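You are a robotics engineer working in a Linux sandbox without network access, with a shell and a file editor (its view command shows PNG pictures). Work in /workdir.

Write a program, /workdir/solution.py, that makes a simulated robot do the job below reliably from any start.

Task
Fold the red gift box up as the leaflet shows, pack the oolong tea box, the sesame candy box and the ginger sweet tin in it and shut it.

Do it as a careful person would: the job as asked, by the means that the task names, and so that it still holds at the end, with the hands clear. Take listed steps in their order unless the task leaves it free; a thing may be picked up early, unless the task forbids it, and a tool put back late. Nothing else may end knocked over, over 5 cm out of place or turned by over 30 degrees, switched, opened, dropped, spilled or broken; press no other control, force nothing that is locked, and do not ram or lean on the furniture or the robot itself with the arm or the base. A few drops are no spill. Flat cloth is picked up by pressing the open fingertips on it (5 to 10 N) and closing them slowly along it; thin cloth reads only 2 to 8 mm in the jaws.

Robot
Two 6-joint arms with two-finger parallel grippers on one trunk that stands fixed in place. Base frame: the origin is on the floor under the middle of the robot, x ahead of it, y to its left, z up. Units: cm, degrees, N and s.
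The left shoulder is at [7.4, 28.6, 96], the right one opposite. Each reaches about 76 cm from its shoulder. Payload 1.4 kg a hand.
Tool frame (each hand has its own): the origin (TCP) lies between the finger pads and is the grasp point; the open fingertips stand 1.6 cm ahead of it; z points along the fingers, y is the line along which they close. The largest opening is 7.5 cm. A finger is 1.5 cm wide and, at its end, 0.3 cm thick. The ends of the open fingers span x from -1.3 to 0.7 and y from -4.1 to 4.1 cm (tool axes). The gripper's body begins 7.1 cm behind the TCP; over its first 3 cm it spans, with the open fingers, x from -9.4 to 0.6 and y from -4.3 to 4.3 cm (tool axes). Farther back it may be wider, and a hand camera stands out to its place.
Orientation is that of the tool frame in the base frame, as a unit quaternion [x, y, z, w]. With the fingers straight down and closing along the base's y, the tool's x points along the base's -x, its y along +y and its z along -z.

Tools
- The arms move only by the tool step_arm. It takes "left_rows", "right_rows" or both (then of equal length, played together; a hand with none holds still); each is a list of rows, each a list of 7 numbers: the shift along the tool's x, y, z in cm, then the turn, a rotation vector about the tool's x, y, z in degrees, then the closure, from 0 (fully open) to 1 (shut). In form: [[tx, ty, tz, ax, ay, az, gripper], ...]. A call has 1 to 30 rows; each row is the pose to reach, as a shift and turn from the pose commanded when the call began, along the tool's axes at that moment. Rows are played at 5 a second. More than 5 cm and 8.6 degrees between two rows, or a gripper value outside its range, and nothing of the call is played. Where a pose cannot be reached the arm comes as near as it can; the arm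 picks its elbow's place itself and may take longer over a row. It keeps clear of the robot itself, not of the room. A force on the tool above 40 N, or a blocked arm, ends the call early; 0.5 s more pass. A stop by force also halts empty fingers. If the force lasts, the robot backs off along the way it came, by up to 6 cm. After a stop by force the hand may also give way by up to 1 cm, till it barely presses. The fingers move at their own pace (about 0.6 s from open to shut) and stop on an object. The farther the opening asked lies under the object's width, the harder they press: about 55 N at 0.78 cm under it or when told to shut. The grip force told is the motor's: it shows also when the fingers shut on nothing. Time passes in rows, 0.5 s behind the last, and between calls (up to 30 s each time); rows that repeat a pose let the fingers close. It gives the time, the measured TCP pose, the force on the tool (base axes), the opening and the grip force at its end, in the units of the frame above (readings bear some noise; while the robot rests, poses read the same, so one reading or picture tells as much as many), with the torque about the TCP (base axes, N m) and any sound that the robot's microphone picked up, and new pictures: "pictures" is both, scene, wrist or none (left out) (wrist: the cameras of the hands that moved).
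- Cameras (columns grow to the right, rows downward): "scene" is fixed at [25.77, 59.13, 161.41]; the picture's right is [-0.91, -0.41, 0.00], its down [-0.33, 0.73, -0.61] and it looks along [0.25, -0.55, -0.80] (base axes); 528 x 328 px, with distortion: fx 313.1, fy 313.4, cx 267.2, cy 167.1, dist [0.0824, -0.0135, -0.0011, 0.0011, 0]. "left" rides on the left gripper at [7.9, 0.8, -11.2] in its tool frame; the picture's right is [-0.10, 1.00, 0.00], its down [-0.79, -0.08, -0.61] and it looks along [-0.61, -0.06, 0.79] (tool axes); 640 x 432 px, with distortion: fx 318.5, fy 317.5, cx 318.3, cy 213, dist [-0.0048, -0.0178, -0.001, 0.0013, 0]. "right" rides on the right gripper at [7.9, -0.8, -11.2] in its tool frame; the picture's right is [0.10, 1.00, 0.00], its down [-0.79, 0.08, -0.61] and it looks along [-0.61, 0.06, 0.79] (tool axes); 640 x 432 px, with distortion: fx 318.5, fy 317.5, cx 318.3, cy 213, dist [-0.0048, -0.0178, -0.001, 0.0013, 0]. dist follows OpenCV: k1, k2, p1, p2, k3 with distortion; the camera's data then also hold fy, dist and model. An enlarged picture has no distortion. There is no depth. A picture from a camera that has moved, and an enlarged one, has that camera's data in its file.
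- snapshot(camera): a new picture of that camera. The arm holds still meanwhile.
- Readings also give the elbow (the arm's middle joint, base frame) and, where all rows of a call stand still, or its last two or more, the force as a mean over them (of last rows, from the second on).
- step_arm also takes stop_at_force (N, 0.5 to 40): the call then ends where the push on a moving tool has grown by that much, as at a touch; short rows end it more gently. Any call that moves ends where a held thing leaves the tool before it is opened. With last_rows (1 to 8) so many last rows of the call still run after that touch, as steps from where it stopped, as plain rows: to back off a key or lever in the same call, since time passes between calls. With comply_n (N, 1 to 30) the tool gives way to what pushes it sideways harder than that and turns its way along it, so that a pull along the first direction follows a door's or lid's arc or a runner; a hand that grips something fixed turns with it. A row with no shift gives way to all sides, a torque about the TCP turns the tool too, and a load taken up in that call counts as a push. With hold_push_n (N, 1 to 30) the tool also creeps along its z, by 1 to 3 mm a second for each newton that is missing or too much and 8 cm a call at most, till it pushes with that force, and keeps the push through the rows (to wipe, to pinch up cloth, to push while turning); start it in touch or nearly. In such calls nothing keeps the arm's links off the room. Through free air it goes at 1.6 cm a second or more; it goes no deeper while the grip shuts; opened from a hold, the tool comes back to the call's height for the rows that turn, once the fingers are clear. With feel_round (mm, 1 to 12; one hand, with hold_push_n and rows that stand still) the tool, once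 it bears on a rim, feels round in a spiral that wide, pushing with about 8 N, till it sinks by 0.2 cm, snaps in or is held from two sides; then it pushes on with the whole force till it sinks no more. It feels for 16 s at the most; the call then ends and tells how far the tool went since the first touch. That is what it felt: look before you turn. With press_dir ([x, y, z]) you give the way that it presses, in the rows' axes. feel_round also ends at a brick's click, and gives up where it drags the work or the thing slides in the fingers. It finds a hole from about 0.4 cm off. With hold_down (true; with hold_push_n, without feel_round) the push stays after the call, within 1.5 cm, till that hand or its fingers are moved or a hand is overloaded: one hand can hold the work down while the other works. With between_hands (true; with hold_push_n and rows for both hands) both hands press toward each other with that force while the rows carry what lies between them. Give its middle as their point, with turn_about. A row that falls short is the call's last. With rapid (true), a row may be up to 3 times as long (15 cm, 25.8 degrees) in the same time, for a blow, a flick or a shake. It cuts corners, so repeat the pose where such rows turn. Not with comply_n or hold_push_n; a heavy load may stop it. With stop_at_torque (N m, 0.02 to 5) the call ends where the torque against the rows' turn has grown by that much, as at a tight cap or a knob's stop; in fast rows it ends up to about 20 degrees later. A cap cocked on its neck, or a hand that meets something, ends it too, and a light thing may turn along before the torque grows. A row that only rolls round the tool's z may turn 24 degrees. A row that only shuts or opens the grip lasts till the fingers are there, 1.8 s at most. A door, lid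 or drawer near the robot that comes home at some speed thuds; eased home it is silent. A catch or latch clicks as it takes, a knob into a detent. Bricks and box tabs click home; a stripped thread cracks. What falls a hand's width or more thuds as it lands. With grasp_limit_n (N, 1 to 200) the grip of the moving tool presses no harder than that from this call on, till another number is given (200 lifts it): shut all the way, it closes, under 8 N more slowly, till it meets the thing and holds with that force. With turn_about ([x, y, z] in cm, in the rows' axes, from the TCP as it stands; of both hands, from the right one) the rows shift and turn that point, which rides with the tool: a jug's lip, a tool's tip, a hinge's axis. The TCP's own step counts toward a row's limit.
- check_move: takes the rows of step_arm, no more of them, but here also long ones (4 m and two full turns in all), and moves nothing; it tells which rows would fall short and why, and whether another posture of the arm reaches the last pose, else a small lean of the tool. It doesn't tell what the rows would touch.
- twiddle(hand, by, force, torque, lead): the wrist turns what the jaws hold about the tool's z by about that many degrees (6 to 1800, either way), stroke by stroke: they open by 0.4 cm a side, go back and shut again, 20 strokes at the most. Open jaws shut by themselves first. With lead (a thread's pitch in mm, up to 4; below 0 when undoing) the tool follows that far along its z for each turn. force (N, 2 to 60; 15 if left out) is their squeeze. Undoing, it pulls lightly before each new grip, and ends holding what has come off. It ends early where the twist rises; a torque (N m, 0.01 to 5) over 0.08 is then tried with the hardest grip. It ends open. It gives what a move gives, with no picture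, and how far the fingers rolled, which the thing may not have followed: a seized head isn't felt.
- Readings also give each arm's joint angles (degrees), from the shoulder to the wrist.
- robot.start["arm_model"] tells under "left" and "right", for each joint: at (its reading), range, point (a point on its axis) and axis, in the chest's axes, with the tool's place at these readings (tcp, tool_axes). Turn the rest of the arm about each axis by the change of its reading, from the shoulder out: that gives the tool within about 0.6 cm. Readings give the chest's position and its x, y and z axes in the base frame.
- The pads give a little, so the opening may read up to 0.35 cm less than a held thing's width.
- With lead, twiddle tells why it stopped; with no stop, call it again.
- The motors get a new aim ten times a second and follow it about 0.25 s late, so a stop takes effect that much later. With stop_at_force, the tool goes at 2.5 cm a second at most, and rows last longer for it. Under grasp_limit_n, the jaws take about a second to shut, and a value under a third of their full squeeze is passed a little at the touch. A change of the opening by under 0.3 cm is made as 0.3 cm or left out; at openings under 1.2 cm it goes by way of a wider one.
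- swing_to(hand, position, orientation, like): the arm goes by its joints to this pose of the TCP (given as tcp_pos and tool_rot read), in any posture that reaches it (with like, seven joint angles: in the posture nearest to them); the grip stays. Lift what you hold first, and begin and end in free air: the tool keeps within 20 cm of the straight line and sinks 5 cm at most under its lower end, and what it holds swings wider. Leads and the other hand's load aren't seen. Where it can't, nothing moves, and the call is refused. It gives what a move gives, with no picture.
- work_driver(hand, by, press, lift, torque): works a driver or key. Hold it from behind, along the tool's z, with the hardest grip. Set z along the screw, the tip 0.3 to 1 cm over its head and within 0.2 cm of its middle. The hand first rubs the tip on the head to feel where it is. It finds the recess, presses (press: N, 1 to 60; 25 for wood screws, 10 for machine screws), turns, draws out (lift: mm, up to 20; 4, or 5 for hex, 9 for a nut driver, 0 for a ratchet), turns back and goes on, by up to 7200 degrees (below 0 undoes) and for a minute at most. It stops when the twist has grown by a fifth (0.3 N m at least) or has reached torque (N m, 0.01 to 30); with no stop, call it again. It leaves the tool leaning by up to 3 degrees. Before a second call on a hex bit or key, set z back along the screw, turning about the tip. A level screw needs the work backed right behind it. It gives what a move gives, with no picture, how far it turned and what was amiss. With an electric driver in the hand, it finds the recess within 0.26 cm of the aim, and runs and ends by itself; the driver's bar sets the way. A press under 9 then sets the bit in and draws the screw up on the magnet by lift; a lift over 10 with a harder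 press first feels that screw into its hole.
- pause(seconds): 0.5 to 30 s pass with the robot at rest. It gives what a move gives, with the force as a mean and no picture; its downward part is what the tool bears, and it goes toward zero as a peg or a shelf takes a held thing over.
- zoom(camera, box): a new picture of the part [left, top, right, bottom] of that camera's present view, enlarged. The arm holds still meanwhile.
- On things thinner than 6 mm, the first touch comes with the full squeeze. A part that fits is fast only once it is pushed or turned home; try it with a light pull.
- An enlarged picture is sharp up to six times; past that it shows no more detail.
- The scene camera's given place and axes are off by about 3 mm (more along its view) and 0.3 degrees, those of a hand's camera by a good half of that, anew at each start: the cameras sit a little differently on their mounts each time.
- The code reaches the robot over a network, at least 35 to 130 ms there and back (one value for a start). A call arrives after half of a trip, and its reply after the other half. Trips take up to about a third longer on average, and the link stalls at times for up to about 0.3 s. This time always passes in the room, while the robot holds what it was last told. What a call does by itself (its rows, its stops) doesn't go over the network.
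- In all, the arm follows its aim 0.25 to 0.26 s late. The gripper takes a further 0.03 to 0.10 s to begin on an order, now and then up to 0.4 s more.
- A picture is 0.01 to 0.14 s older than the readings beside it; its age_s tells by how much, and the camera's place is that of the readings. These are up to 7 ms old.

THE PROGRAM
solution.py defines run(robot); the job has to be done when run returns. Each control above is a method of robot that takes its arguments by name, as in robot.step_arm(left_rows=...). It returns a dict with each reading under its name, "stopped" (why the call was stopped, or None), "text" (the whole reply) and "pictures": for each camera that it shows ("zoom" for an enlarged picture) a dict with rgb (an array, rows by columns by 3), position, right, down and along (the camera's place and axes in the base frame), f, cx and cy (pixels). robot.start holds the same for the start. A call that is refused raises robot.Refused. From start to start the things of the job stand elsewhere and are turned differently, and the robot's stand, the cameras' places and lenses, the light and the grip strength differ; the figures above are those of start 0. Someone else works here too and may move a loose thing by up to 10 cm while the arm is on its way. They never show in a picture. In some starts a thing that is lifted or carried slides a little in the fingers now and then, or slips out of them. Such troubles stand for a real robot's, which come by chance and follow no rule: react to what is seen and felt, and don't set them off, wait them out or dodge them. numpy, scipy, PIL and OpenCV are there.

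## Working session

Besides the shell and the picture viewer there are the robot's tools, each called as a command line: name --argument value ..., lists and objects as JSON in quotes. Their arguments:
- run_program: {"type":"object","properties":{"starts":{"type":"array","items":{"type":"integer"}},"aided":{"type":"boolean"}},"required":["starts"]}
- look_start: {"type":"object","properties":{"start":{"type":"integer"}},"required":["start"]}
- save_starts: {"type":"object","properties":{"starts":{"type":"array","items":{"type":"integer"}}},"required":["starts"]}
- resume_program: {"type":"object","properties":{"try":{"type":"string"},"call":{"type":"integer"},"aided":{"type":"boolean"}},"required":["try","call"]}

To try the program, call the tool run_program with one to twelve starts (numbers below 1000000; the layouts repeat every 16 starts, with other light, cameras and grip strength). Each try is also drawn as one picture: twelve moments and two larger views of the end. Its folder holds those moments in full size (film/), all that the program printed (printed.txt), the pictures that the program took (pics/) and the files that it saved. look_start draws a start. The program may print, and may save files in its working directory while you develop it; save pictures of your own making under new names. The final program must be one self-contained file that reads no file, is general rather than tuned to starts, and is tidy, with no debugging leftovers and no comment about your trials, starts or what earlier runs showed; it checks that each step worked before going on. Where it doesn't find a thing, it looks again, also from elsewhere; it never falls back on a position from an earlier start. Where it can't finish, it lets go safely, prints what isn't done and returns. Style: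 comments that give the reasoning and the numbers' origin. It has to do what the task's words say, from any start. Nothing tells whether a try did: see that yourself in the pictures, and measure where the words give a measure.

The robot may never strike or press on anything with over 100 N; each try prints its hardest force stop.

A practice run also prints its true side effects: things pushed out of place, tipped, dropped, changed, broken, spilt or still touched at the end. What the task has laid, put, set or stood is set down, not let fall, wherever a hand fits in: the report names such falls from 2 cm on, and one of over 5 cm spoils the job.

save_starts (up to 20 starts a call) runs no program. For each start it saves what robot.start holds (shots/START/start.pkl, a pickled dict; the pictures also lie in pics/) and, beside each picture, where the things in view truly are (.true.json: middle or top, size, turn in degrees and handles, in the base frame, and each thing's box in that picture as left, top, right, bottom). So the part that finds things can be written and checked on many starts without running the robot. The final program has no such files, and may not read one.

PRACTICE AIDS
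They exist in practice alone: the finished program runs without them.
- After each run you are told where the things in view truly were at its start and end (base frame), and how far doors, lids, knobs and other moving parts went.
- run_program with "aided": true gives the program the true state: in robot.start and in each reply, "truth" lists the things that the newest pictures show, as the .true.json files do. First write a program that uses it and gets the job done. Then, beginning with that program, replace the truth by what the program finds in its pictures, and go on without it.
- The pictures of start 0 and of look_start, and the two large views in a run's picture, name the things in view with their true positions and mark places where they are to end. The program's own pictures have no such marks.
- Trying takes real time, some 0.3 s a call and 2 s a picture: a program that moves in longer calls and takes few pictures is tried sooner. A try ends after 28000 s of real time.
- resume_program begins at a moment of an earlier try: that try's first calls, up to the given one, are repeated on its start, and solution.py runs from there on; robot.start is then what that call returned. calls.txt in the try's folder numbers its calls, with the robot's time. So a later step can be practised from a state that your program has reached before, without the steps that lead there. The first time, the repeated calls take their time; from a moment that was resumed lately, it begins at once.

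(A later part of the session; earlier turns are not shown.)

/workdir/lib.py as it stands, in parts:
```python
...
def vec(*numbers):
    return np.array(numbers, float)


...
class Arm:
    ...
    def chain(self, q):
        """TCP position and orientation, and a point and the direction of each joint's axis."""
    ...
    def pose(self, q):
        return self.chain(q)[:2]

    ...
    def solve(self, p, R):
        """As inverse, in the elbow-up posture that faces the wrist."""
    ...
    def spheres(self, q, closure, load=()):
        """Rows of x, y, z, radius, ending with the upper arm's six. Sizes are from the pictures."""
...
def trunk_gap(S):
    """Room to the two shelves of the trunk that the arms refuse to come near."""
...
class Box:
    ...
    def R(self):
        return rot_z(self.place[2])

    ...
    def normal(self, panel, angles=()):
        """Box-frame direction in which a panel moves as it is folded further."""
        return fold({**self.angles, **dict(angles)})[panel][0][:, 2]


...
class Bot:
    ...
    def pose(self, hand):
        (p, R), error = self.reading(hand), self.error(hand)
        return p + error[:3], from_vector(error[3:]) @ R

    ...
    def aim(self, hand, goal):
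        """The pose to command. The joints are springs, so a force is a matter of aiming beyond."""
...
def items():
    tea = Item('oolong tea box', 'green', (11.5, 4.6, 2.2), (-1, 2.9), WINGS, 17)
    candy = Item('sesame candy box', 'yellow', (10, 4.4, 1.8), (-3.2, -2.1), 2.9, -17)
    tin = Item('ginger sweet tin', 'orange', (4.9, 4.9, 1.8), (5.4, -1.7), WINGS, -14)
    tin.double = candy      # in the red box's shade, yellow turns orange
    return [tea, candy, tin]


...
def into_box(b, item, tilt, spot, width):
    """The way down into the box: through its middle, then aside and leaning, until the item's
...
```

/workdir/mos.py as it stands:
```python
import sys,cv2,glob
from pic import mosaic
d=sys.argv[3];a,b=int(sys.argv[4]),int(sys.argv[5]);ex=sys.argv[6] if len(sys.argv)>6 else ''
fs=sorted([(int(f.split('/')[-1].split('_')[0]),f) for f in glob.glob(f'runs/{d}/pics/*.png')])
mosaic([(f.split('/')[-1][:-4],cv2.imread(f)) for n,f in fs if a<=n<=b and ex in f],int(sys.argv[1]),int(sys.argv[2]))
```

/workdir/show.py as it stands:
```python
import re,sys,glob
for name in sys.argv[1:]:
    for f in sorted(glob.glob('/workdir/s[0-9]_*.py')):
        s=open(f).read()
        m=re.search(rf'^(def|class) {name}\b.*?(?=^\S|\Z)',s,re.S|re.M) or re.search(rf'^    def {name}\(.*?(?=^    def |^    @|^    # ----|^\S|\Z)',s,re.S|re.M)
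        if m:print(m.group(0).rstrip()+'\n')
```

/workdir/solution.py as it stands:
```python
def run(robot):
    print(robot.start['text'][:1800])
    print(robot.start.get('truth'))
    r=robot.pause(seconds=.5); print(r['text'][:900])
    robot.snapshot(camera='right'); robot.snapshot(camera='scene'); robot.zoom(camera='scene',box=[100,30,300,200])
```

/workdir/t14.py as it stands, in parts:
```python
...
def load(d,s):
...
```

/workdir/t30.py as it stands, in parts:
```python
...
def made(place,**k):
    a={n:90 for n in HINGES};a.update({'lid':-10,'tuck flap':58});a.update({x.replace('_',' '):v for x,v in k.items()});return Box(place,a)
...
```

```bash
cd /workdir; cp old/solution_097.py solution.py; cut -c1-600 runs/098_start188/printed.txt | head -24; python3 mos.py 3 600 098_start188 0 9999; python3 show.py Arm | head -90
```

```text
t: 1143.0
left_tcp_pos: [32.63, 37.14, 95.84]
left_tool_rot: [-0.017, 1.0, -0.007, -0.009]
left_force: [-0.3, 0.4, -0.2]
left_torque: [0.01, 0.0, 0.0]
left_width: 3.4
left_gripper_force: 0.0
left_joint angles: [-13.5, 11.4, 0.0, 97.2, 72.5, 89.4, -11.6]
left_elbow: [12.99, 31.69, 121.9]
right_tcp_pos: [36.6, 12.18, 75.85]
right_tool_rot: [-0.612, 0.786, 0.079, 0.044]
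right_force: [-2.9, -4.5, -0.6]
right_torque: [0.01, -0.04, 0.0]
right_width: 5.54
right_gripper_force: 0.0
right_joint angles: [53.5, 78.5, 0.0, 27.6, 66.6, 82.6, -21.9]
right_elbow: [22.6, -7.59, 101.29]
right hand out of reach, approached as far as the arm can: row 13 (row 13: the arm would meet the robot's body; short by 0.7 cm and 1.0 degrees)
right joints allow a turn about the tool's z of: [140.0, -90.0]
chest position: [0.01, -0.0, 96.0]
chest axes: [[1.0, -0.0001, 0.0], [0.0001, 1.0, 0.0], [0.0, 0.0, 1.0]]
stops so far: 2, the hardest at 51 N
stopped in row 14 (right hand): the force on the tool passed its limit at 51 N (the readings are from after the stop); the commanded pose is now the measured one
[{'name': 'red gift box', 'centre': [39.4, 9.9, 74.1], 'size': [20.6, 12.8, 0.3], 'yaw': -104.0, 'tilt': 0, 'foot_top_z': [74.0, 74.3]}, {'name': 'oolong tea box', 'centre': [43.2, 10.3, 75.4], 'size': [11.5, 4.6, 2.2], 'yaw': 76.0, 'tilt': 0, 'foot_top_z': [74.3, 76.5]}, {'name': 'red gift box inside', 'top': [39.8, 9.8, 74.3], 'size': [16.2, 10.1], 'yaw': -104.0}, {'name': 'sesame candy box', 'centre': [37.5, 12.5, 75.2], 'size': [10.0, 4.4, 1.8], 'yaw': 74.0, 'tilt': 0, 'foot_top_z': [74.3, 76.1]}, {'name': 'ginger sweet tin', 'centre': [60.5, -16.4, 75.3], 'size': [5.0, 5.0, 1.8], 'yaw': 1
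class Arm:
    """Kinematics from robot.start['arm_model'], and the arm's shape as a set of spheres."""
    JOINTS = [0, 1, 3, 4, 5, 6]         # the third reading belongs to no joint
    WRIST = vec(-4.4, 0, -16.6)         # where the last two axes cross, in the tool frame

    def __init__(self, model, chest, hand):
        self.hand = hand
        self.zero = np.array(model['at'])[self.JOINTS]
        self.low, self.high = np.array(model['range'])[self.JOINTS].T
        self.points = np.array(model['point'])[self.JOINTS] + chest
        self.axes = np.array(model['axis'])[self.JOINTS]
        self.tcp = np.array(model['tcp']) + chest
        self.tool = Rotation.from_matrix(np.array(model['tool_axes']).T).as_matrix()

    def chain(self, q):
        """TCP position and orientation, and a point and the direction of each joint's axis."""
        R, t, points, axes = np.eye(3), np.zeros(3), [], []
        for point, axis, angle in zip(self.points, self.axes, q - self.zero):
            points.append(R @ point + t)
            axes.append(R @ axis)
            turn = rot(axis, angle)
            R, t = R @ turn, t + R @ (point - turn @ point)
        return R @ self.tcp + t, R @ self.tool, np.array(points), np.array(axes)

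    def pose(self, q):
        return self.chain(q)[:2]

    def jacobian(self, q):
        """Shift (cm) and turn (degrees) of the tool for one degree of each joint."""
        p, _, points, axes = self.chain(q)
        return np.r_[np.radians(np.cross(axes, p - points).T), axes.T]

    def inverse(self, p, R, q, rounds=40):
        """Joint angles near q for a pose, and the error left (a radian counts as 20 cm)."""
        for _ in range(rounds):
            p1, R1, points, axes = self.chain(q)
            error = np.r_[p - p1, 20 * Rotation.from_matrix(R @ R1.T).as_rotvec()]
            if np.abs(error).max() < .01:
                break
            J = np.r_[np.cross(axes, p1 - points).T, 20 * axes.T]
            step = np.degrees(J.T @ np.linalg.solve(J @ J.T + np.eye(6), error))
            q = np.clip(q + step * min(1, 25 / np.abs(step).max()), self.low, self.high)
        return q, np.linalg.norm(error)

    def solve(self, p, R):
        """As inverse, in the elbow-up posture that faces the wrist."""
        x, y, _ = p + R @ self.WRIST - self.points[0]
        heading = np.degrees(np.arctan2(y, x)) * self.axes[0][2]
        tried = []
        for roll in (0, 80, -80):
            tried.append(self.inverse(p, R, vec(heading, 30, 80, 50, 90, roll), 25))
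            if tried[-1][1] < .03:
                break
        return min(tried, key=lambda t: t[1])

    def slack(self, q):
        """Degrees left to the nearest joint limit; an elbow under 14 is too straight to push."""
        return min(np.minimum(q - self.low, self.high - q).min(), q[2] - 14)

    def spheres(self, q, closure, load=()):
        """Rows of x, y, z, radius, ending with the upper arm's six. Sizes are from the pictures."""
        p, R, points, axes = self.chain(q)
        half = JAWS / 2 * (1 - closure)
        a_finger = [(.1, .2, 1.2, .45), (-.2, .4, 0, .8), (0, .7, -1.8, 1), (-2, .5, -1.8, 1),
                    (0, 1.1, -4, 1.2), (-2.5, 1, -4, 1.2), (-5.3, 1, -4.2, 1.2),
                    (-8.2, 1, -4.9, 1.1), (-8.2, 1, -7, 1.1), (0, 1, -6, 1.1)]
        hand = [(x, k * (half + y), z, r) for k in (1, -1) for x, y, z, r in a_finger]
        hand += [(x, y, -6.8, 1.5) for x in (-8, -4.2, -.3) for y in (-2.8, 0, 2.8)]    # palm
        hand += [(-4.4, 0, z, 3) for z in (-10, -13, -16, -18.5)]                       # motors
        hand += [(x, -END[self.hand] * x / 10, -12.4, r)                                # camera
                 for x, r in ((8, 1.8), (5, .7), (3, .7), (1, .7))]
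        hand = np.array(hand + list(load))
        wrist = p + R @ self.WRIST
        out = axes[4] * np.sign((points[4] - wrist) @ axes[4])
        up = np.cross(axes[3], points[3] - points[2])
        up *= np.sign(up[2]) / np.linalg.norm(up)
        links = [[*wrist + out * k, 3.1] for k in (5.5, 7.8)]
        links += [[*points[3] + axes[3] * k, 3.2] for k in (-1.5, 1.5)]
        links += [[*points[2] + (points[3] - points[2]) * t + 4 * (1 - t) * up, 3.3]
                  for t in np.linspace(0, .85, 7)]
        links += [[*points[1] + (points[2] - points[1]) * t, 3.5] for t in np.linspace(.3, 1, 6)]
        return np.r_[np.c_[hand[:, :3] @ R.T + p, hand[:, 3]], links]
```

View /workdir/runs/098_start188/film.png

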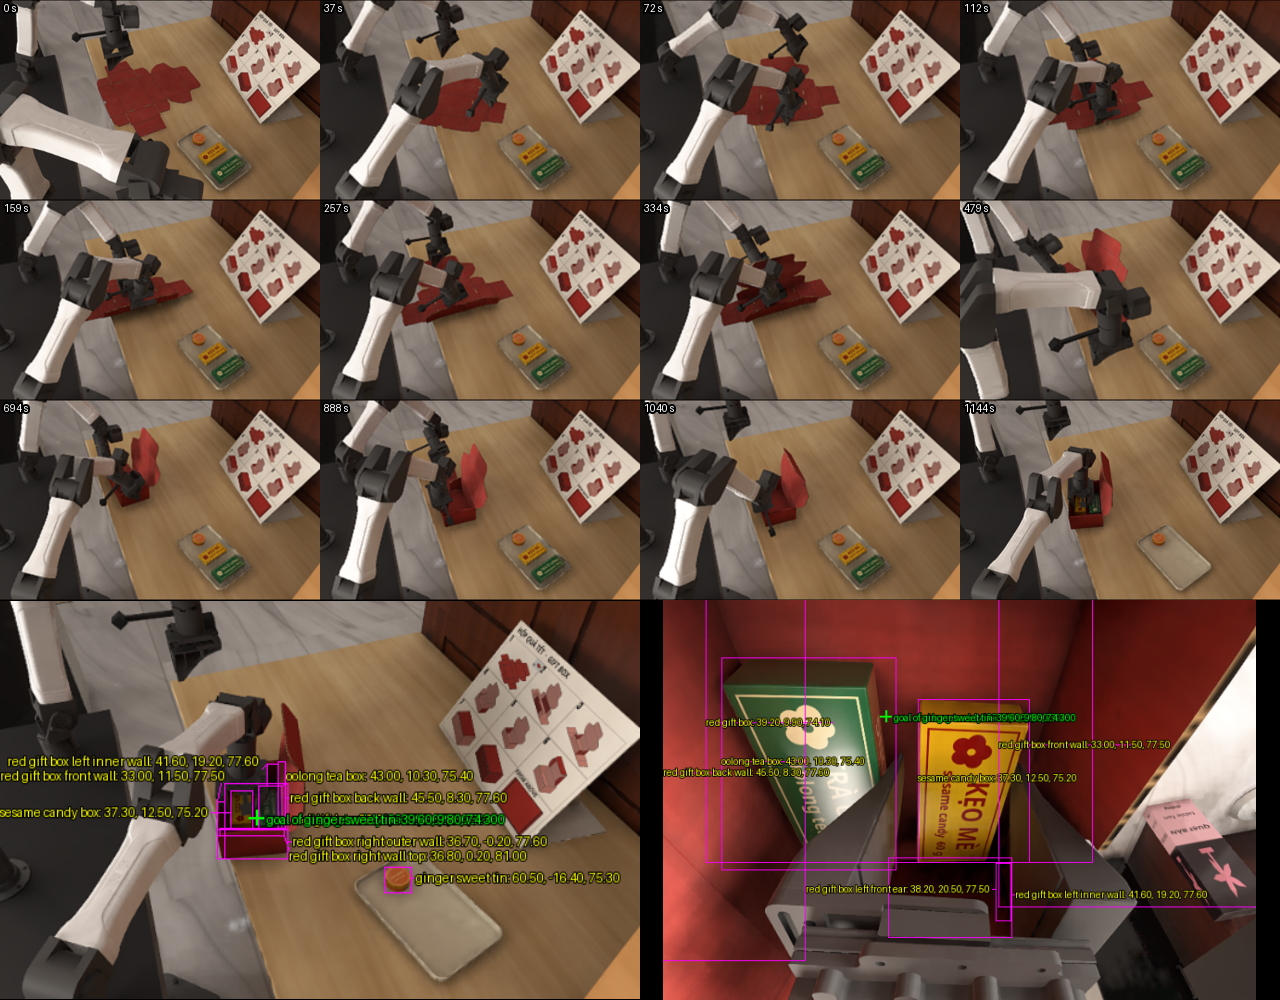

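```bash
cd /workdir; cat > t39.py <<'E'
from t14 import *
from t30 import made
b=load('runs/096_start172',10)
b.box=made((39.4,9.9,-104),lid=-5)
a=b.arm['right'];print(a.low,a.high)
it=items()[1]
for tilt in (15,20,25,30):
    for g in into_box(b,it,tilt,it.spot,5.5):
        q,m=a.solve(g.p,g.R);print(tilt,g.p,q,'%.2f'%m,'%.1f'%trunk_gap(a.spheres(q,0)),a.chain(q)[2][2])
print(a.pose(vec(53.5,78.5,27.6,66.6,82.6,-21.9)))
import json
for n in (725,726,727,738,744,746,755,756,777,780,783):
    try:
        j=json.load(open(f'runs/097_start188/pics/{n}_right.json'))
    except: continue
    r,d,al,p=[np.array(j[k]) for k in('right','down','along','position')]
    T=np.array([[.1,1,0],[-.79,.08,-.61],[-.61,.06,.79]]);R=Rotation.from_matrix(np.array([r,d,al]).T@T).as_matrix();t=p-R@vec(7.9,-.8,-11.2)
    print(n,t,R[:,2]*100,a.solve(t,R)[0])
E
python3 t39.py
```

```text
[-148.  -88.    2.  -88.    2. -118.] [173. 118. 175.  88. 178. 118.]
15 [39.3 13.  86.9] [ 53.4  73.   13.8  77.1  87.9 -22.9] 0.31 10.4 [ 22.3  -8.1 103.7]
15 [39.8 12.9 82.9] [ 50.8  73.6  22.   71.4  80.7 -23.7] 0.78 9.5 [ 23.3  -8.8 103.5]
15 [39.  13.  80.4] [ 49.6  85.4   4.   80.5  74.5 -23.7] 1.35 8.4 [24.4 -8.4 98.1]
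15 [38.3 13.2 79. ] [ 48.4  88.4   2.   82.4  68.3 -23.8] 1.98 7.7 [24.8 -8.7 96.8]
15 [38.3 13.2 76.9] [ 48.4  78.1  27.8  66.9  68.3 -23.8] 1.71 8.3 [ 24.5  -9.2 101.5]
20 [39.3 12.9 86.8] [ 52.7  59.1  41.6  59.3  85.7 -23.2] 0.00 10.5 [ 20.9 -10.4 109.6]
20 [39.7 12.8 82.8] [ 50.1  66.   37.1  60.1  78.5 -23.6] 0.01 9.9 [ 22.8  -9.9 106.7]
20 [39.  13.  80.3] [ 48.8  71.7  31.9  62.5  72.3 -23.2] 0.01 9.1 [ 23.8  -9.6 104.3]
20 [38.3 13.2 79. ] [ 47.7  82.6  13.8  72.7  66.2 -23. ] 0.04 8.8 [25.  -9.1 99.4]
20 [38.3 13.2 76.9] [ 47.7  80.2  23.6  65.4  66.2 -23. ] 0.02 9.3 [ 24.9  -9.3 100.5]
25 [39.3 12.8 86.8] [ 52.   51.7  56.4  47.4  83.4 -23.5] 0.00 10.4 [ 20.  -12.1 112.4]
25 [39.7 12.7 82.8] [ 49.3  58.1  53.4  47.2  76.2 -23.3] 0.00 9.7 [ 21.9 -11.5 110. ]
25 [39.  12.9 80.3] [ 48.1  62.6  50.7  48.2  70.2 -22.4] 0.00 9.0 [ 23.  -11.  108.2]
25 [38.3 13.1 79. ] [ 47.   67.2  45.5  51.7  64.1 -21.6] 0.01 8.7 [ 24.  -10.7 106.2]
25 [38.3 13.1 76.8] [ 47.   68.8  47.3  48.3  64.1 -21.6] 0.01 9.2 [ 24.2 -10.5 105.5]
30 [39.2 12.8 86.8] [ 51.3  46.5  67.3  37.2  81.1 -23.5] 0.00 10.3 [ 19.2 -13.5 114.2]
30 [39.7 12.7 82.8] [ 48.6  52.6  65.   36.5  74.  -22.8] 0.01 9.6 [ 21.2 -12.7 112. ]
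30 [39.  12.8 80.3] [ 47.4  57.   62.9  36.9  68.  -21.3] 0.00 8.8 [ 22.3 -12.2 110.4]
30 [38.2 13.  78.9] [ 46.2  60.9  59.2  39.5  62.1 -20. ] 0.00 8.6 [ 23.3 -11.9 108.9]
30 [38.2 13.  76.8] [ 46.2  62.9  60.4  36.3  62.1 -20. ] 0.00 9.1 [ 23.6 -11.6 108. ]
(array([36.6, 12.2, 75.8]), array([[-0.2, -1. , -0. ],
       [-1. ,  0.2,  0.2],
       [-0.2,  0.1, -1. ]]))
726 [39.4 13.7 87.5] [ 19.6  34.  -92. ] [ 53.6  56.7  45.4  54.8  87.5 -22.8]
727 [39.4 13.7 87.5] [ 19.6  34.  -92. ] [ 53.6  56.7  45.4  54.9  87.5 -22.8]
738 [38.4 10.7 88.1] [ 17.4  24.7 -95.3] [ 53.3  54.1  48.1  60.3  89.6 -23.7]
744 [ 58.6 -25.5  85.2] [ 45.6  10.  -88.4] [  4.8  45.7  71.6  35.   86.5 -13.2]
746 [ 61.2 -24.   79.9] [ 46.1   8.7 -88.3] [ 6.2 56.4 64.6 31.1 87.9 -9. ]
755 [40.1 15.6 87.7] [ 20.8  41.7 -88.5] [ 53.6  57.1  45.3  50.2  85.4 -22.6]
756 [40.1 15.6 87.7] [ 20.8  41.7 -88.5] [ 53.6  57.1  45.3  50.2  85.4 -22.6]
777 [ 32.4 -29.8  96. ] [  4.7  -4.7 -99.8] [  2.    5.5 103.1  68.8  92.8   0.5]
780 [37.8 10.8 87.2] [ 16.9  21.6 -96.2] [ 54.2  55.5  47.4  61.2  90.6 -23.1]
783 [36.4 13.7 87. ] [ 15.4  22.6 -96.2] [ 57.2  62.7  34.   67.4  90.4 -23.6]
```

```bash
cd /workdir; grep -l "meet the robot" runs/09*/log.txt runs/08*/log.txt | wc -l; ls runs/09*/log.txt runs/08*/log.txt | wc -l; grep -n "meet the robot" runs/09*/log.txt runs/08*/log.txt | cut -c1-210 | awk -F: '{c[$1]++; if(c[$1]<=2)print}' | head -40; grep -h "place make_ready\|place.*make_ready" runs/09*/log.txt runs/08*/log.txt | cut -c1-100 | head -50
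```

```text
18
112
runs/091_start132/log.txt:882:1073 1653.1   ! __init__:1357 ['l']  left hand out of reach, approached as far as the arm can: row 7 (row 7: the arm would meet the robot's body; short by 1.2 cm and 2.0 degrees)
runs/095_start156/log.txt:877:1066 1621.9   ! open_lid:2333 ['r']  right hand out of reach, approached as far as the arm can: row 4 (row 4: the arm would meet the robot's body; short by 1.0 cm and 2.0 degrees)
runs/095_start158/log.txt:870:1061 1601.2   ! close_lid:2286 ['l']  left hand out of reach, approached as far as the arm can: row 1 (row 1: the arm would meet the robot's body; short by 0.5 cm and 1.0 degrees)
runs/095_start158/log.txt:871:1062 1602.0   ! close_lid:2286 ['l']  left hand out of reach, approached as far as the arm can: row 1 (row 1: the arm would meet the robot's body; short by 1.3 cm and 1.0 degrees)
runs/095_start159/log.txt:759: 919 1447.2   ! close_lid:2286 ['l']  left hand out of reach, approached as far as the arm can: row 5 (row 5: the arm would meet the robot's body; short by 0.6 cm and 1.0 degrees)
runs/095_start159/log.txt:761: 920 1448.1   ! close_lid:2286 ['l']  left hand out of reach, approached as far as the arm can: row 1 (row 1: the arm would meet the robot's body; short by 0.9 cm and 2.0 degrees)
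runs/095_start160/log.txt:738: 896 1386.1   ! open_lid:2346 ['r']  right hand out of reach, approached as far as the arm can: row 7 (row 7: the arm would meet the robot's body; short by 0.3 cm and 0.0 degrees)
runs/095_start160/log.txt:739: 897 1386.9   ! open_lid:2346 ['r']  right hand out of reach, approached as far as the arm can: row 1 (row 1: the arm would meet the robot's body; short by 2.7 cm and 3.0 degrees)
runs/095_start161/log.txt:1009:1239 1832.7   ! close_lid:2286 ['l']  left hand out of reach, approached as far as the arm can: row 1 (row 1: the arm would meet the robot's body; short by 0.7 cm and 2.0 degrees)
runs/095_start161/log.txt:1011:1240 1833.4   ! close_lid:2288 ['l']  left hand out of reach, approached as far as the arm can: row 1 (row 1: the arm would meet the robot's body; short by 0.9 cm and 3.0 degrees)
runs/095_start163/log.txt:719: 883 1422.7   ! open_lid:2346 ['r']  right hand out of reach, approached as far as the arm can: row 13 (row 13: the arm would meet the robot's body; short by 2.9 cm and 3.0 degrees
runs/096_start178/log.txt:203: 254  434.3   ! carry:1393 ['l']  left hand out of reach, approached as far as the arm can: row 12 (row 12: the arm would meet the robot's body; short by 0.3 cm and 2.0 degrees)
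runs/096_start178/log.txt:204: 255  435.1   ! carry:1393 ['l']  left hand out of reach, approached as far as the arm can: row 1 (row 1: the arm would meet the robot's body; short by 0.7 cm and 4.0 degrees)
runs/084_start53/log.txt:634: 803 1191.7   ! pick:2238 ['r']  right hand out of reach, approached as far as the arm can: row 28 (row 28: the arm would meet the robot's body; short by 1.1 cm and 1.0 degrees)
runs/084_start53/log.txt:635: 804 1192.5   ! pick:2238 ['r']  right hand out of reach, approached as far as the arm can: row 1 (row 1: the arm would meet the robot's body; short by 4.2 cm and 5.0 degrees)
runs/085_start65/log.txt:622: 783 1189.9   ! pick:2324 ['r']  right hand out of reach, approached as far as the arm can: row 14 (row 14: the arm would meet the robot's body; short by 2.2 cm and 2.0 degrees)
runs/085_start65/log.txt:625: 787 1192.9   ! pick:2324 ['r']  right hand out of reach, approached as far as the arm can: row 1 (row 1: the arm would meet the robot's body; short by 1.4 cm and 1.0 degrees)
runs/085_start67/log.txt:169: 214  348.7   ! overfold_back:1618 ['l']  left hand out of reach, approached as far as the arm can: row 1 (row 1: the arm would meet the robot's body; short by 0.5 cm and 1.0 degree
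runs/085_start67/log.txt:172: 218  351.8   ! overfold_back:1627 ['l']  left hand out of reach, approached as far as the arm can: row 1 (row 1: the arm would meet the robot's body; short by 0.9 cm and 2.0 degree
runs/085_start69/log.txt:544: 673 1083.4   ! pick:2324 ['r']  right hand out of reach, approached as far as the arm can: row 10 (row 10: the arm would meet the robot's body; short by 2.3 cm and 6.0 degrees)
runs/085_start69/log.txt:547: 677 1085.6   ! pick:2324 ['r']  right hand out of reach, approached as far as the arm can: row 1 (row 1: the arm would meet the robot's body; short by 1.1 cm and 3.0 degrees)
runs/085_start74/log.txt:650: 797 1236.2   ! pick:2330 ['r']  right hand out of reach, approached as far as the arm can: row 2 (row 2: the arm would meet the robot's body; short by 0.7 cm and 0.0 degrees)
runs/085_start74/log.txt:657: 803 1243.2   ! pick:2345 ['r']  right hand out of reach, approached as far as the arm can: row 5 (row 5: the arm would meet the robot's body; short by 0.5 cm and 0.0 degrees)
runs/086_start78/log.txt:637: 800 1255.4   ! pick:2397 ['r']  right hand out of reach, approached as far as the arm can: row 10 (row 10: the arm would meet the robot's body; short by 0.8 cm and 1.0 degrees)
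runs/086_start78/log.txt:640: 802 1256.2   ! pick:2403 ['r']  right hand out of reach, approached as far as the arm can: row 1 (row 1: the arm would meet the robot's body; short by 1.6 cm and 1.0 degrees)
runs/086_start82/log.txt:190: 228  378.7   ! prebend_back:1620 ['l']  left hand out of reach, approached as far as the arm can: row 3 (row 3: the arm would meet the robot's body; short by 0.5 cm and 2.0 degrees
runs/086_start82/log.txt:306: 364  549.9   ! attempt:1422 ['l']  left hand out of reach, approached as far as the arm can: row 1 (row 1: the arm would meet the robot's body; short by 1.4 cm and 0.0 degrees)
runs/086_start86/log.txt:167: 199  331.6   ! __init__:1327 ['l']  left hand out of reach, approached as far as the arm can: row 3 (row 3: the arm would meet the robot's body; short by 1.4 cm and 0.0 degrees)
runs/086_start86/log.txt:169: 200  332.9   ! __init__:1328 ['l']  left hand out of reach, approached as far as the arm can: row 1 (row 1: the arm would meet the robot's body; short by 2.3 cm and 0.0 degrees)
runs/087_start90/log.txt:606: 737 1238.2   ! pick:2433 ['r']  right hand out of reach, approached as far as the arm can: row 2 (row 2: the arm would meet the robot's body; short by 0.5 cm and 1.0 degrees)
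runs/087_start90/log.txt:609: 739 1239.2   ! pick:2441 ['r']  right hand out of reach, approached as far as the arm can: row 1 (row 1: the arm would meet the robot's body; short by 1.2 cm and 2.0 degrees)
runs/089_start118/log.txt:524: 646 1064.7   ! set_down:2532 ['r']  right hand out of reach, approached as far as the arm can: row 5 (row 5: the arm would meet the robot's body; short by 2.3 cm and 1.0 degrees) 
 787 1116.6 place make_ready:2684 [  40.   12. -122.]
 591  929.4 place make_ready:2684 [  41.   12. -122.]
 767 1192.1 place make_ready:2684 [  41.   12. -122.]
 814 1229.4 place make_ready:2684 [  40.   12. -122.]
 618 1004.5 place make_ready:2684 [  40.   12. -122.]
 628 1021.5 place make_ready:2684 [  40.   12. -122.]
 675 1034.5 place make_ready:2684 [  40.   12. -122.]
 671 1029.2 place make_ready:2684 [  40.   12. -122.]
 682 1098.9 place make_ready:2684 [  44.    9. -119.]
 695 1132.6 place make_ready:2730 [  42.   12. -122.]
 625 1028.4 place make_ready:2730 [  40.   12. -122.]
 680 1068.5 place make_ready:2730 [  40.   12. -122.]
 679 1083.3 place make_ready:2730 [  41.   12. -122.]
 692 1083.9 place make_ready:2730 [  42.   10. -107.]
 663 1024.3 place make_ready:2730 [  40.   12. -122.]
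 710 1076.3 place make_ready:2730 [  40.   12. -122.]
 571  940.0 place make_ready:2730 [  40.   11. -122.]
 595  953.6 place make_ready:2730 [  40.   11. -122.]
 854 1252.0 place make_ready:2730 [  41.   12. -122.]
 587  968.6 place make_ready:2730 [  40.   12. -122.]
 674 1008.1 place make_ready:2730 [  40.   12. -122.]
 675 1059.1 place make_ready:2734 [  40.   12. -122.]
 639 1041.5 place make_ready:2734 [  40.   12. -122.]
 716 1102.1 place make_ready:2734 [  40.   12. -122.]
 695 1061.5 place make_ready:2734 [  40.   12. -107.]
 646 1075.6 place make_ready:2734 [  40.   12. -122.]
 722 1126.3 place make_ready:2734 [  40.   12. -122.]
 667 1099.2 place make_ready:2734 [  40.   12. -122.]
 622 1030.8 place make_ready:2734 [  40.   12. -122.]
 743 1132.6 place make_ready:2734 [  41.   12. -122.]
 599  989.4 place make_ready:2734 [  42.   12. -122.]
 673 1013.9 place make_ready:2734 [  41.   12. -116.]
 905 1305.2 place make_ready:2309 [  40.   12. -122.]
 645  978.3 place make_ready:2309 [  40.   12. -122.]
 724 1092.6 place make_ready:2309 [  41.   12. -122.]
 719 1046.1 place make_ready:2309 [  41.   11. -122.]
 857 1184.5 place make_ready:2309 [  40.   12. -122.]
 703 1038.7 place make_ready:2309 [  40.   12. -122.]
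 764 1149.0 place make_ready:2309 [  42.   10. -107.]
 617  995.6 place make_ready:2416 [  40.   12. -122.]
 764 1145.7 place make_ready:2416 [  41.   12. -122.]
 689 1160.7 place make_ready:2416 [  40.   12. -122.]
 758 1138.3 place make_ready:2416 [  40.   12. -122.]
 653 1035.2 place make_ready:2416 [  41.   12. -122.]
 751 1245.9 place make_ready:2416 [  40.   12. -122.]
 701 1107.8 place make_ready:2416 [  40.   12. -122.]
 679 1090.9 place make_ready:2416 [  40.   12. -122.]
 741 1176.6 place make_ready:2416 [  40.   12. -122.]
 776 1190.6 place make_ready:2416 [  40.   12. -122.]
 676 1043.1 place make_ready:2493 [  41.   11. -107.]
```

```bash
cd /workdir; python3 - <<'E'
import pickle,numpy as np
for f in('body.pkl','probe1.pkl','probe2.pkl'):
    d=pickle.load(open(f,'rb'));print(f,type(d),len(d));
    x=d[0] if isinstance(d,(list,tuple)) else list(d.items())[0]
    print(str(x)[:500])
E
grep -n "body" *.py | grep -v "^s[0-9]\|solution\|lib" | cut -c1-160| head; cat dev.py | head -120
```

```text
body.pkl <class 'list'> 225
(True, array([[ 29.08593048,  14.09684135,  82.38855786,   0.45      ],
       [ 28.65222022,  13.93914222,  83.5534868 ,   0.8       ],
       [ 28.01012161,  14.34797827,  85.22401206,   1.        ],
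       [ 27.81114496,  12.35253529,  85.36050444,   1.        ],
       [ 27.25097117,  14.60656527,  87.31134368,   1.2       ],
       [ 27.13194416,  12.11949435,  87.55697794,   1.2       ],
       [ 26.99501735,   9.36112991,  88.05967338,   1.2       ],
       [ 26.60565146,   6.55786177,  8
probe1.pkl <class 'list'> 900
({'left': [(array([32.92369641, 32.22416847, 92.16528276]), array([[-0.97646524, -0.21465624,  0.02102291],
       [-0.21440345,  0.9766627 ,  0.01376904],
       [-0.02347857,  0.0089397 , -0.99969679]]), 1), (array([35.33140528, 29.1760643 , 89.16560661]), array([[-9.07565610e-01, -4.17610262e-01,  4.39487082e-02],
       [-4.17094839e-01,  9.08641108e-01,  2.07527927e-02],
       [-4.85902085e-02,  5.05980576e-04, -9.98830843e-01]]), 1), (array([37.47541035, 25.9312099 , 86.11037508]), array(
probe2.pkl <class 'list'> 480
(array([ 40.7,  39.5,  83.2,  56.3,  90.3, -71.9]), 0, [(array([36.93228164, 37.52789258, 91.12419782]), array([[-0.78289419,  0.59634636,  0.17739215],
       [ 0.62077458,  0.76774175,  0.15881622],
       [-0.04147359,  0.23445869, -0.97125417]]), 0), (array([43.05559546, 31.00354317, 89.44710798]), array([[-0.28282493,  0.86758354,  0.40906874],
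       [ 0.95525112,  0.21623497,  0.20183729],
       [ 0.08665909,  0.44784874, -0.88991556]]), 0), (array([45.93127113, 21.47363269, 89.5761228 ]
core.py:64:def bodygap(S):
core.py:178:        return min(panel_gap(s.panels,S)[0],gap(S,other)-.5,bodygap(S)+1.5,low.min(),q[2]/6-1.5)
fake.py:28:            w=[min(w[0],gap(S['left'],S['right'])),min([w[1]]+[bodygap(S[h]) for h in rows]),min([w[2]]+[panel_gap(s.bot.box,S[h][np.r_[4:10,14:len(S
p15.py:10:        if H['lim']>5 and H['q'][2]>18 and H['body']>1:ok.append(tilt)
p16.py:13:                if e<.05 and np.minimum(q-a.rng[:,0],a.rng[:,1]-q).min()>3 and q[2]>14 and bodygap(a.spheres(q,.1))>.5:ok.append((tilt,lean));break
pl.py:10:    return dict(q=q,lim=m.min() if e<.05 else -e,S=S,body=bodygap(S),table=np.delete(S[:,2]-S[:,3],[0,1,2,3,10,11,12,13]).min()-74)
pl.py:11:def show(H,tag='',box=None,skip=(),other=None):print(tag,'lim %.0f body %.1f table %.1f'%(H['lim'],H['body'],H['table']),H['q'].round(0),'%.1f %s'%pane
pl.py:20:            out.append((min(ga-1,pg[0]+1,H['table']+1,H['body']+1,H['lim']/3),az,t,xa,ga,pg,H['table'],H['body'],H['q']))
pl.py:22:    for o in out[:n]:print('%.1f ori(%d,%d,%d) gap %.1f'%o[:5],'panel %.1f %s'%o[5],'table %.1f body %.1f'%o[6:8],o[8].round(0))
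pl.py:28:    L,rad=hand_only(None,h,None,None,g);Rs=[ori(*c) for c in cands];M=[];body=np.delete(np.arange(37),tipskip)

# ================= practice appendix (MODE='truth'|'vision', RESUME=(run,step index), STOP=step index)
import pickle,sys,os,time,copy,traceback
MODE=globals().get('MODE','vision');RESUME=globals().get('RESUME');STOP=globals().get('STOP',99);FILM=globals().get('FILM',0)
np.set_printoptions(precision=1,suppress=True,linewidth=200)
LOG=open('log.txt','w');REC=open('rec.pkl','wb');TRUTH={};LASTPIC=[0];CLOCK=[0,0]
def log(*a):print('%4d %6.1f'%(CLOCK[1],CLOCK[0]),*a,file=LOG,flush=True)
def short(k):return k.replace('left ','L').replace('right ','R').replace(' wall','').replace(' ','')
def where(skip=('<genexpr>','go','move','track','play','see','look','approach','travel','<lambda>','measure','park','call','back_off','wait','where','<listcomp>','<dictcomp>')):
    f=sys._getframe(1)
    while f.f_code.co_name in skip or f.f_code.co_name.startswith('d_'):f=f.f_back
    return f'{f.f_code.co_name}:{f.f_lineno}'
class Spy:
    def __init__(s,r):s.r=r;s.start=r.start;s.Refused=r.Refused;s.note(r.start)
    def note(s,r):
        CLOCK[0]=r.get('t',CLOCK[0])
        for t in r.get('truth') or []:TRUTH[t['name'].replace('red gift box ','')]=dict(t,t=CLOCK[0],n=CLOCK[1])
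    def __getattr__(s,k):
        def call(**kw):
            try:r=getattr(s.r,k)(**kw)
            except s.Refused as e:log('REFUSED',where(),k,str(e)[:300]);raise
            CLOCK[1]+=1;s.note(r)
            extra=[l for l in r['text'].split('\n') if l.strip() and not re.match(r'(t:|left_|right_|chest|scene|left:|right:|zoom|truth|It is shown|pic|left joints allow|right joints allow|stops so far)',l)]
            if k=='step_arm' and (r['stopped'] or extra):log('  !',where(),[h[0] for h in kw if 'rows' in h],r['stopped'] or '',' | '.join(extra)[:230])
            return r
        return call
def true_box(b):
    t=TRUTH['red gift box'];return Box([*t['centre'][:2],b.box.place[2]+wrap(t['yaw']-b.box.place[2])],{k:TRUTH[k]['now'] if k in TRUTH else b.box.angles[k] for k in HINGES})
def meta(v):return dict({k:x for k,x in v.picture.items() if k!='rgb'},hash=int(v.picture['rgb'].sum(dtype=np.int64)),shape=v.picture['rgb'].shape,pivot=v.pivot,prior=v.prior,doubt=v.doubt,gains=v.gains)
_vi=View.__init__
def d_vi(s,picture,gains,*a,**k):_vi(s,picture,gains,*a,**k);s.gains=gains
View.__init__=d_vi
_follow=follow;BOT=[None]
BIAS=[np.zeros(3)]
def follow(box,views,hinges,moved):
    try:d_follow(box,views,hinges,moved)
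    except (Bumped,Stuck):raise
    except Exception:log('DEVBUG',traceback.format_exc()[-700:])
def d_follow(box,views,hinges,moved):
    b=BOT[0];prior=box.copy();w=where(skip=('follow','see','approach','measure','<lambda>'));T=None
    def old():return [k for k in HINGES if k not in TRUTH or TRUTH[k]['t']<CLOCK[0]-1.5]
    if TRUTH:
        if TRUTH['red gift box']['t']<CLOCK[0]-1.5 or any(k in hinges or abs(prior.angles[k])>3 and k not in LOCKED for k in old()):b.view('scene')
        T=true_box(b)
    stale=old() if T else []
    pickle.dump(dict(kind='box',mode=MODE,n=CLOCK[1],where=w,prior=(prior.place,prior.angles),hinges=hinges,moved=moved,views=[meta(v) for v in views],truth=T and (T.place,T.angles),stale=stale,
                     tilt=T and TRUTH['red gift box'].get('tilt'),q={h:b.joints(h) for h in END},closure=dict(b.closure)),REC);REC.flush()
    if MODE=='truth':
        box.place=T.place;box.angles.update({k:T.angles[k] for k in HINGES if k not in stale})
        for v in views[1:]:register(box,v)
    else:_follow(box,views,hinges,moved)
    txt=' '.join('%s=%.0f%s'%(short(k),box.angles[k],'' if MODE=='truth' or not T else '(%s%.0f)'%('~'*(k in stale),T.angles[k]))+'~'*(k in stale and MODE=='truth') for k in HINGES
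                 if k in hinges or T and abs(T.angles[k]-box.angles[k])>3.5 and k not in stale or abs(box.angles[k]-prior.angles[k])>3.5)
    log('see',w,box.place,('err %s'%(box.place-T.place-BIAS[0]) if MODE!='truth' else '')+(' tilt %s'%TRUTH['red gift box'].get('tilt'))*bool(TRUTH['red gift box'].get('tilt')) if T else '',txt,'hits',[v.hits for v in views])
    if MODE=='hybrid':
        e={k:box.angles[k]-T.angles[k] for k in HINGES if k not in stale}
        for h in END:
            if h+' inner wall' in e:e[h+' inner wall']+=e.pop(h+' wall top',0)
        bad=[k for k in e if abs(e[k])>(12 if 'inner' in k or 'tuck' in k or 'top' in k else 8)];far=np.abs((box.place-T.place-BIAS[0])/(1.3,1.3,4)).max()>1
        if bad or far:
            log('MISS',w,'place'*bool(far),*['%s %.0f(%.0f)'%(short(k),box.angles[k],T.angles[k]) for k in bad])
            box.angles.update({k:T.angles[k] for k in HINGES if k not in stale})
            if far:box.place=T.place+BIAS[0]
            for v in views[1:]:v.error=v.prior.copy();register(box,v)
LOCKED=[k for k in HINGES if 'ear' in k or 'top' in k or 'inner' in k or 'outer' in k]
_fb=find_blank
def find_blank(b):
    ok=_fb(b);log('blank',ok,b.box and b.box.place,true_box(b).place if TRUTH and b.box else '','tray',b.tray,'edge',b.edge)
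    if MODE=='truth':b.box.place=true_box(b).place
    elif TRUTH and ok:BIAS[0]=np.clip(b.box.place-true_box(b).place,-1,1)
    return ok
_fi=fit_item
def fit_item(item,view,**k):
    before=item.place.copy();ok=_fi(item,view,**k);t=TRUTH.get(item.name)
    pickle.dump(dict(kind='item',n=CLOCK[1],name=item.name,prior=before,views=[meta(view)],truth=t),REC);REC.flush()
    log('item',where(skip=('fit_item',)),item.name[:6],ok,item.place,'moved',item.place-before,t and (t['centre'],t['yaw'],t.get('tilt')));return ok
_learn=Bot.learn
def d_learn(b,hand,view):
    _learn(b,hand,view);d=view.error-view.prior
    if view.hits<=30 or np.abs(d[:3]).max()>.7:log('  learn',where(),hand,'hits',view.hits,d)
Bot.learn=d_learn
_go=Bot.go
def d_go(b,goals,**kw):
    try:return _go(b,goals,**kw)
    finally:
        if b.box:
            log('    go',where(),*['%s tip %s goal %s F %s w %.2f g %.0f'%(h[0],b.tip(h),b.box.R.T@(b.goal[h].p+b.goal[h].R@TIP-b.box.origin),b.box.R.T@b.now[h+'_force'],b.width(h),b.now[h+'_gripper_force']) for h in goals if b.box])
            if TRUTH and FILM and where().split(':')[0] in FILM and CLOCK[0]>LASTPIC[0]+1.5:probe(b,list(goals))
Bot.go=d_go
def probe(b,hands):
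    t0=CLOCK[0];b.view('scene');vs={h:b.view(h) for h in END};T=true_box(b);LASTPIC[0]=CLOCK[0];txt=''
    for h in hands:
        v=vs[h];register(T,v);p,R=b.reading(h);p=p+v.error[:3];R=T.R.T@from_vector(v.error[3:])@R
        txt+=' true tip %s z %s y %s n%d'%(T.R.T@(p-T.origin)+R@TIP,(R[:,2]*100).round(),(R[:,1]*100).round(),v.hits)
    log('      ',' '.join('%s=%.0f'%(short(k),x['now'])+'~'*(x['t']<t0) for k,x in TRUTH.items() if 'now' in x and (abs(x['now']-b.box.angles.get(k,0))>2 or WATCH and re.search(WATCH,k))),'tilt',TRUTH['red gift box'].get('tilt'),txt)
WATCH=globals().get('WATCH')
_bp=Bot.best_place
def d_bp(b,*a):p=_bp(b,*a);log('place',where(),p);return p
Bot.best_place=d_bp
_co=carry_out;STEP=[0]
def carry_out(b,step,*a):
    i=STEP[0];STEP[0]+=1
    if RESUME and i<RESUME[1]:return
    if i>=STOP:raise Stuck('practice stop')
    g=b.grip and {k:(v if k!='box' else (v.place,v.angles)) for k,v in b.grip.__dict__.items() if k!='b'}
    st={k:v for k,v in b.__dict__.items() if k not in('robot','now','arm','box','grip','goal','offsets')};st['seen']={h:b.offsets[h].seen for h in END}
    pickle.dump((st,MODEL[0],b.box and (b.box.place,b.box.angles),g,{h:x.__dict__ for h,x in b.goal.items()},TRUTH,CLOCK),open(f'step{i}.pkl','wb'))
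    log('=== STEP',i,step.__name__,*[getattr(x,'name',x) for x in a],'real %.0f'%(time.time()-T0))
    try:_co(b,step,*a)
    except Exception as e:log('FAILED',repr(e)[:200]);raise
_init=Bot.__init__;MODEL=[None];T0=time.time()
def d_init(b,robot):
    global RESUME
    BOT[0]=b
    if not RESUME:MODEL[0]={k:robot.start[k] for k in('arm_model','chest position')};return _init(b,robot)
    import glob
    t=robot.start.get('t') or robot.r.pause(seconds=.5)['t']-.6
    found=[(abs(pickle.load(open(f,'rb'))[-1][0]-t),f) for r in RESUME.split() for f in glob.glob(f'/workdir/runs/{r}*/step*.pkl')]
    d,f=min(found,key=lambda x:(round(x[0],2),[-ord(c) for c in x[1]]));RESUME=(f,int(re.search(r'step(\d+)',f).group(1)));log('resume',f,'%.2f'%d)
    st,MODEL[0],box,g,goal,tr,ck=pickle.load(open(f,'rb'))
```

```bash
cd /workdir; cat > t40.py <<'E'
from t14 import *
d=pickle.load(open('body.pkl','rb'))
b=load('runs/096_start172',10);a=b.arm['right']
print(a.points[:3], len(d[0]), sum(x[0] for x in d))
for x in d:
    S=x[1]
    if trunk_gap(S)>1.5 and x[0]:print('refused?',x[0],'%.1f'%trunk_gap(S),S[0],S[-1],x[2:] )
print([ '%.1f'%trunk_gap(x[1]) for x in d if x[0]][:30]);print([ '%.1f'%trunk_gap(x[1]) for x in d if not x[0]][:30])
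E
python3 t40.py | cut -c1-200 | tail -30; sed -n 520,535p runs/089_start118/log.txt | cut -c1-220; grep "place make_ready" runs/089_start118/log.txt;  grep -H "place make_ready" runs/09*/log.txt runs/08*/log.txt | awk '{split($1,a,"start"); n=a[2]+0; print n%16, $(NF-2),$(NF-1),$NF}' | sort -n | uniq -c | tr '\n' ';'
```

```text
[[  6.  -30.   91.9]
 [  7.9 -29.4  96. ]
 [ 13.9 -27.7 121.7]] 2 165
refused? True 1.6 [ 24.6 -17.3  88.2   0.5] [ -3.9 -30.  119.5   3.5] ()
['0.3', '-0.2', '0.3', '-1.5', '0.1', '0.0', '-0.2', '0.4', '-1.4', '-0.0', '0.5', '-0.2', '-0.0', '0.0', '0.6', '-0.1', '-0.1', '-1.5', '0.1', '-0.0', '0.1', '0.8', '0.3', '0.2', '0.0', '-0.7', '-0.4
['-0.9', '-0.4', '0.7', '0.5', '0.9', '-0.1', '-0.1', '0.7', '0.3', '0.3', '1.4', '0.3', '0.3', '0.3', '-0.1', '0.7', '0.5', '0.7', '-0.3', '2.3', '0.8', '0.2', '0.6', '0.6', '0.3', '0.8', '0.5', '0.7
 641 1050.7     go pick:2505 r tip [10.5 28.6  2. ] goal [10.3 28.7  2. ] F [ 5.1 -3.9  0.7] w 6.71 g 0
 642 1051.6     go pick:2505 r tip [10.3 28.7  1.3] goal [10.3 28.7  1. ] F [-5.8  4.   0.8] w 6.71 g 0
 643 1053.8     go pick:2507 r tip [10.2 28.8  1.1] goal [10.3 28.7  1. ] F [-2.2  0.1  1.4] w 4.77 g 11
 644 1055.4     go pick:2516 r tip [ 9.8 26.5  5. ] goal [ 9.6 26.5  6. ] F [-1.5  1.6 -1.4] w 4.77 g 11
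 646 1064.7   ! set_down:2532 ['r']  right hand out of reach, approached as far as the arm can: row 5 (row 5: the arm would meet the robot's body; short by 2.3 cm and 1.0 degrees) | the right forearm leant on something, 
 647 1067.4   ! set_down:2532 ['r']  right hand out of reach, approached as far as the arm can: row 10 (row 10: the arm can't take that pose from this posture; short by 0.8 cm and 1.0 degrees) | the right forearm leant o
 647 1067.4     go set_down:2532 r tip [-5.3 -6.  29.5] goal [-0.5  0.2 11.1] F [-1.8 -0.1 -1.2] w 4.77 g 11
 649 1067.4 see set_down:2532 [  39.9   12.  -120.5] err [-0.1 -0.1  0.8] Rwalltop=90(83) Rinner=90(96) hits [83, 0]
 649 1067.4   learn set_down:2532 right hits 0 [0. 0. 0. 0. 0. 0.]
 650 1067.4 item set_down:2536 oolong True [  36.1   17.5  102.5 -112.5] moved [-1.  -1.8 -0.3  8. ] ([36.7, 18.6, 103.1], -111.0, 41)
 651 1071.7     go set_down:2545 r tip [-1.4  0.4  7.6] goal [-1.2  0.6  7.7] F [ 8.4 -1.7 -1.2] w 4.77 g 12
 652 1072.7     go set_down:2545 r tip [-1.1  2.2  4.7] goal [-1.2  1.9  5.2] F [-4.2  0.5 -0.6] w 4.77 g 11
 653 1073.5     go set_down:2545 r tip [-1.4  3.2  4.3] goal [-1.2  3.1  3.9] F [-5.8 -0.  -0.6] w 4.77 g 10
 654 1074.5     go set_down:2545 r tip [-1.5  3.1  2.2] goal [-1.2  3.1  1.8] F [-1.   0.1  0.3] w 4.75 g 10
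 655 1075.5     go let_item_go:2523 r tip [-3.2  3.2  2. ] goal [-3.2  3.1  1.8] F [ 7.  -1.   0.1] w 4.74 g 9
 656 1076.3     go let_item_go:2523 r tip [-3.3  3.2  2. ] goal [-3.2  3.1  1.8] F [ 4.5 -0.6  1.4] w 4.72 g 9
 615  990.5 place make_ready:2637 [  40.   12. -122.]
      1 0 40. 11. -122.];      4 0 40. 12. -122.];      1 0 41. 11. -122.];      5 1 40. 12. -122.];      3 1 41. 12. -122.];      1 2 40. 12. -122.];      2 2 41. 12. -122.];      1 2 42. 12. -122.];      3 3 40. 12. -122.];      1 3 41. 12. -122.];      1 3 42. 12. -122.];      2 4 40. 12. -122.];      1 4 41. 12. -116.];      3 4 41. 12. -122.];      2 5 40. 12. -122.];      2 5 41. 11. -122.];      1 5 41. 12. -122.];      3 6 40. 12. -122.];      6 7 40. 12. -122.];      5 8 40. 12. -122.];      7 9 40. 12. -122.];      8 10 40. 12. -122.];      4 11 40. 12. -122.];      1 11 41. 12. -122.];      1 12 40. 12. -107.];      1 12 40. 12. -98.];      2 12 41. 11. -107.];      2 12 42. 10. -107.];      1 12 44. 9. -119.];      5 13 40. 12. -122.];      5 14 40. 12. -122.];      1 15 40. 11. -122.];      5 15 40. 12. -122.];
```

```bash
cd /workdir; cat > t39.py <<'E'
from t14 import *
from t30 import made
b=load('runs/096_start172',10)
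b.box=made((39.4,9.9,-104),lid=-5)
a=b.arm['right']
it=items()[1];rng=np.random.default_rng(0)
bad=0
for k in range(150):
    tilt=rng.choice([20,25,30]);x=rng.uniform(-5.2,-3);b.trim['right']=rng.normal(size=6)*(1,1,1,3,3,1)
    G=into_box(b,it,tilt,(x,-2.1),5.5)
    q0=a.solve(G[-1].p,G[-1].R)[0];b.now['right_joint angles']=list(np.insert(q0,2,0))
    b.command['right']=b.aim('right',G[-1])
    rows=b.rows('right',G[-2::-1],1.5,8)
    z=np.array([r[0][2] for r in rows])
    if np.diff(z).min()<-1: bad+=1;print(tilt,'%.1f'%x,z,a.solve(*rows[-1][:2])[0])
print(bad)
E
python3 t39.py | tail -20
```

```text
20 -4.0 [81.6 82.7 83.5 84.2 85.5 84.2 83.6 83.6 84.1] [ 55.8  70.4  25.2  73.5  87.2 -22.4]
20 -3.3 [77.9 79.  74.7 74.  74.1 57.4 57.3 57.3] [ 55.6 106.2  25.   75.7  82.9 -23.2]
20 -3.5 [79.5 80.6 81.3 79.6 78.7 78.1 78.  78.6 79.3] [ 54.3  76.1  24.8  75.8  84.5 -21.6]
20 -4.0 [79.1 80.1 80.9 81.6 82.8 81.  80.4 80.4 81. ] [ 56.3  74.1  24.8  75.4  86.  -21. ]
20 -4.1 [78.4 79.5 80.3 81.2 81.7 79.7 80.2 81.2 82.8] [ 56.6  72.2  24.8  67.9  91.3 -21.4]
20 -3.9 [78.  79.1 79.9 80.7 80.8 79.5 79.1 79.4 80.1] [ 56.3  75.3  24.8  75.8  90.8 -22.8]
20 -3.2 [78.7 79.8 78.8 75.6 75.3 74.9 57.4 57.4 57.4] [ 56.1 106.2  25.   75.7  85.3 -20.8]
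20 -3.2 [78.7 79.8 79.4 76.2 75.4 75.5 76.  57.3 57.4] [ 55.3 106.3  25.   75.7  88.9 -22.8]
20 -3.9 [78.8 79.8 80.6 81.4 81.6 80.4 79.6 79.6 80.2] [ 53.7  74.9  24.8  72.4  89.5 -21.8]
20 -3.7 [77.9 79.  79.7 79.1 77.9 76.9 76.5 77.  77.9] [ 55.9  77.7  24.9  75.8  86.3 -21.6]
20 -3.6 [77.8 78.9 79.7 77.5 76.4 75.8 76.  57.4 57.4] [ 56.2 106.3  25.   75.7  88.6 -21.8]
20 -4.0 [78.6 79.7 80.4 81.2 82.5 80.9 80.3 80.2 80.8] [ 53.7  74.3  24.8  72.8  86.9 -21. ]
20 -3.7 [79.2 80.3 79.5 79.1 78.9 78.8 79.1 57.4] [ 54.1 106.2  25.   75.7  79.7 -22.8]
20 -3.2 [78.4 79.5 77.8 74.1 74.1 57.3 57.3 57.4 57.5] [ 54.8 106.3  25.   75.7  91.9 -22.1]
20 -3.3 [78.2 79.2 79.3 75.7 74.7 74.6 75.2 57.3 57.3] [ 55.3 106.3  25.   75.7  86.3 -22.9]
20 -3.4 [79.1 80.2 77.6 77.  76.9 57.4 57.4 57.4] [ 54.6 106.2  25.   75.7  84.6 -21.7]
20 -3.3 [77.3 78.4 77.7 74.4 74.1 57.4 57.4 57.4 57.4] [ 56.  106.3  25.   75.7  88.1 -19. ]
20 -3.3 [79.7 80.8 78.8 78.4 78.2 57.4 57.4 57.3] [ 55.7 106.2  25.   75.7  83.1 -22.8]
20 -3.6 [77.  78.  78.8 77.3 76.9 75.4 57.4 57.5 57.6] [ 56.7 106.3  25.   75.7  94.5 -21.9]
22
```

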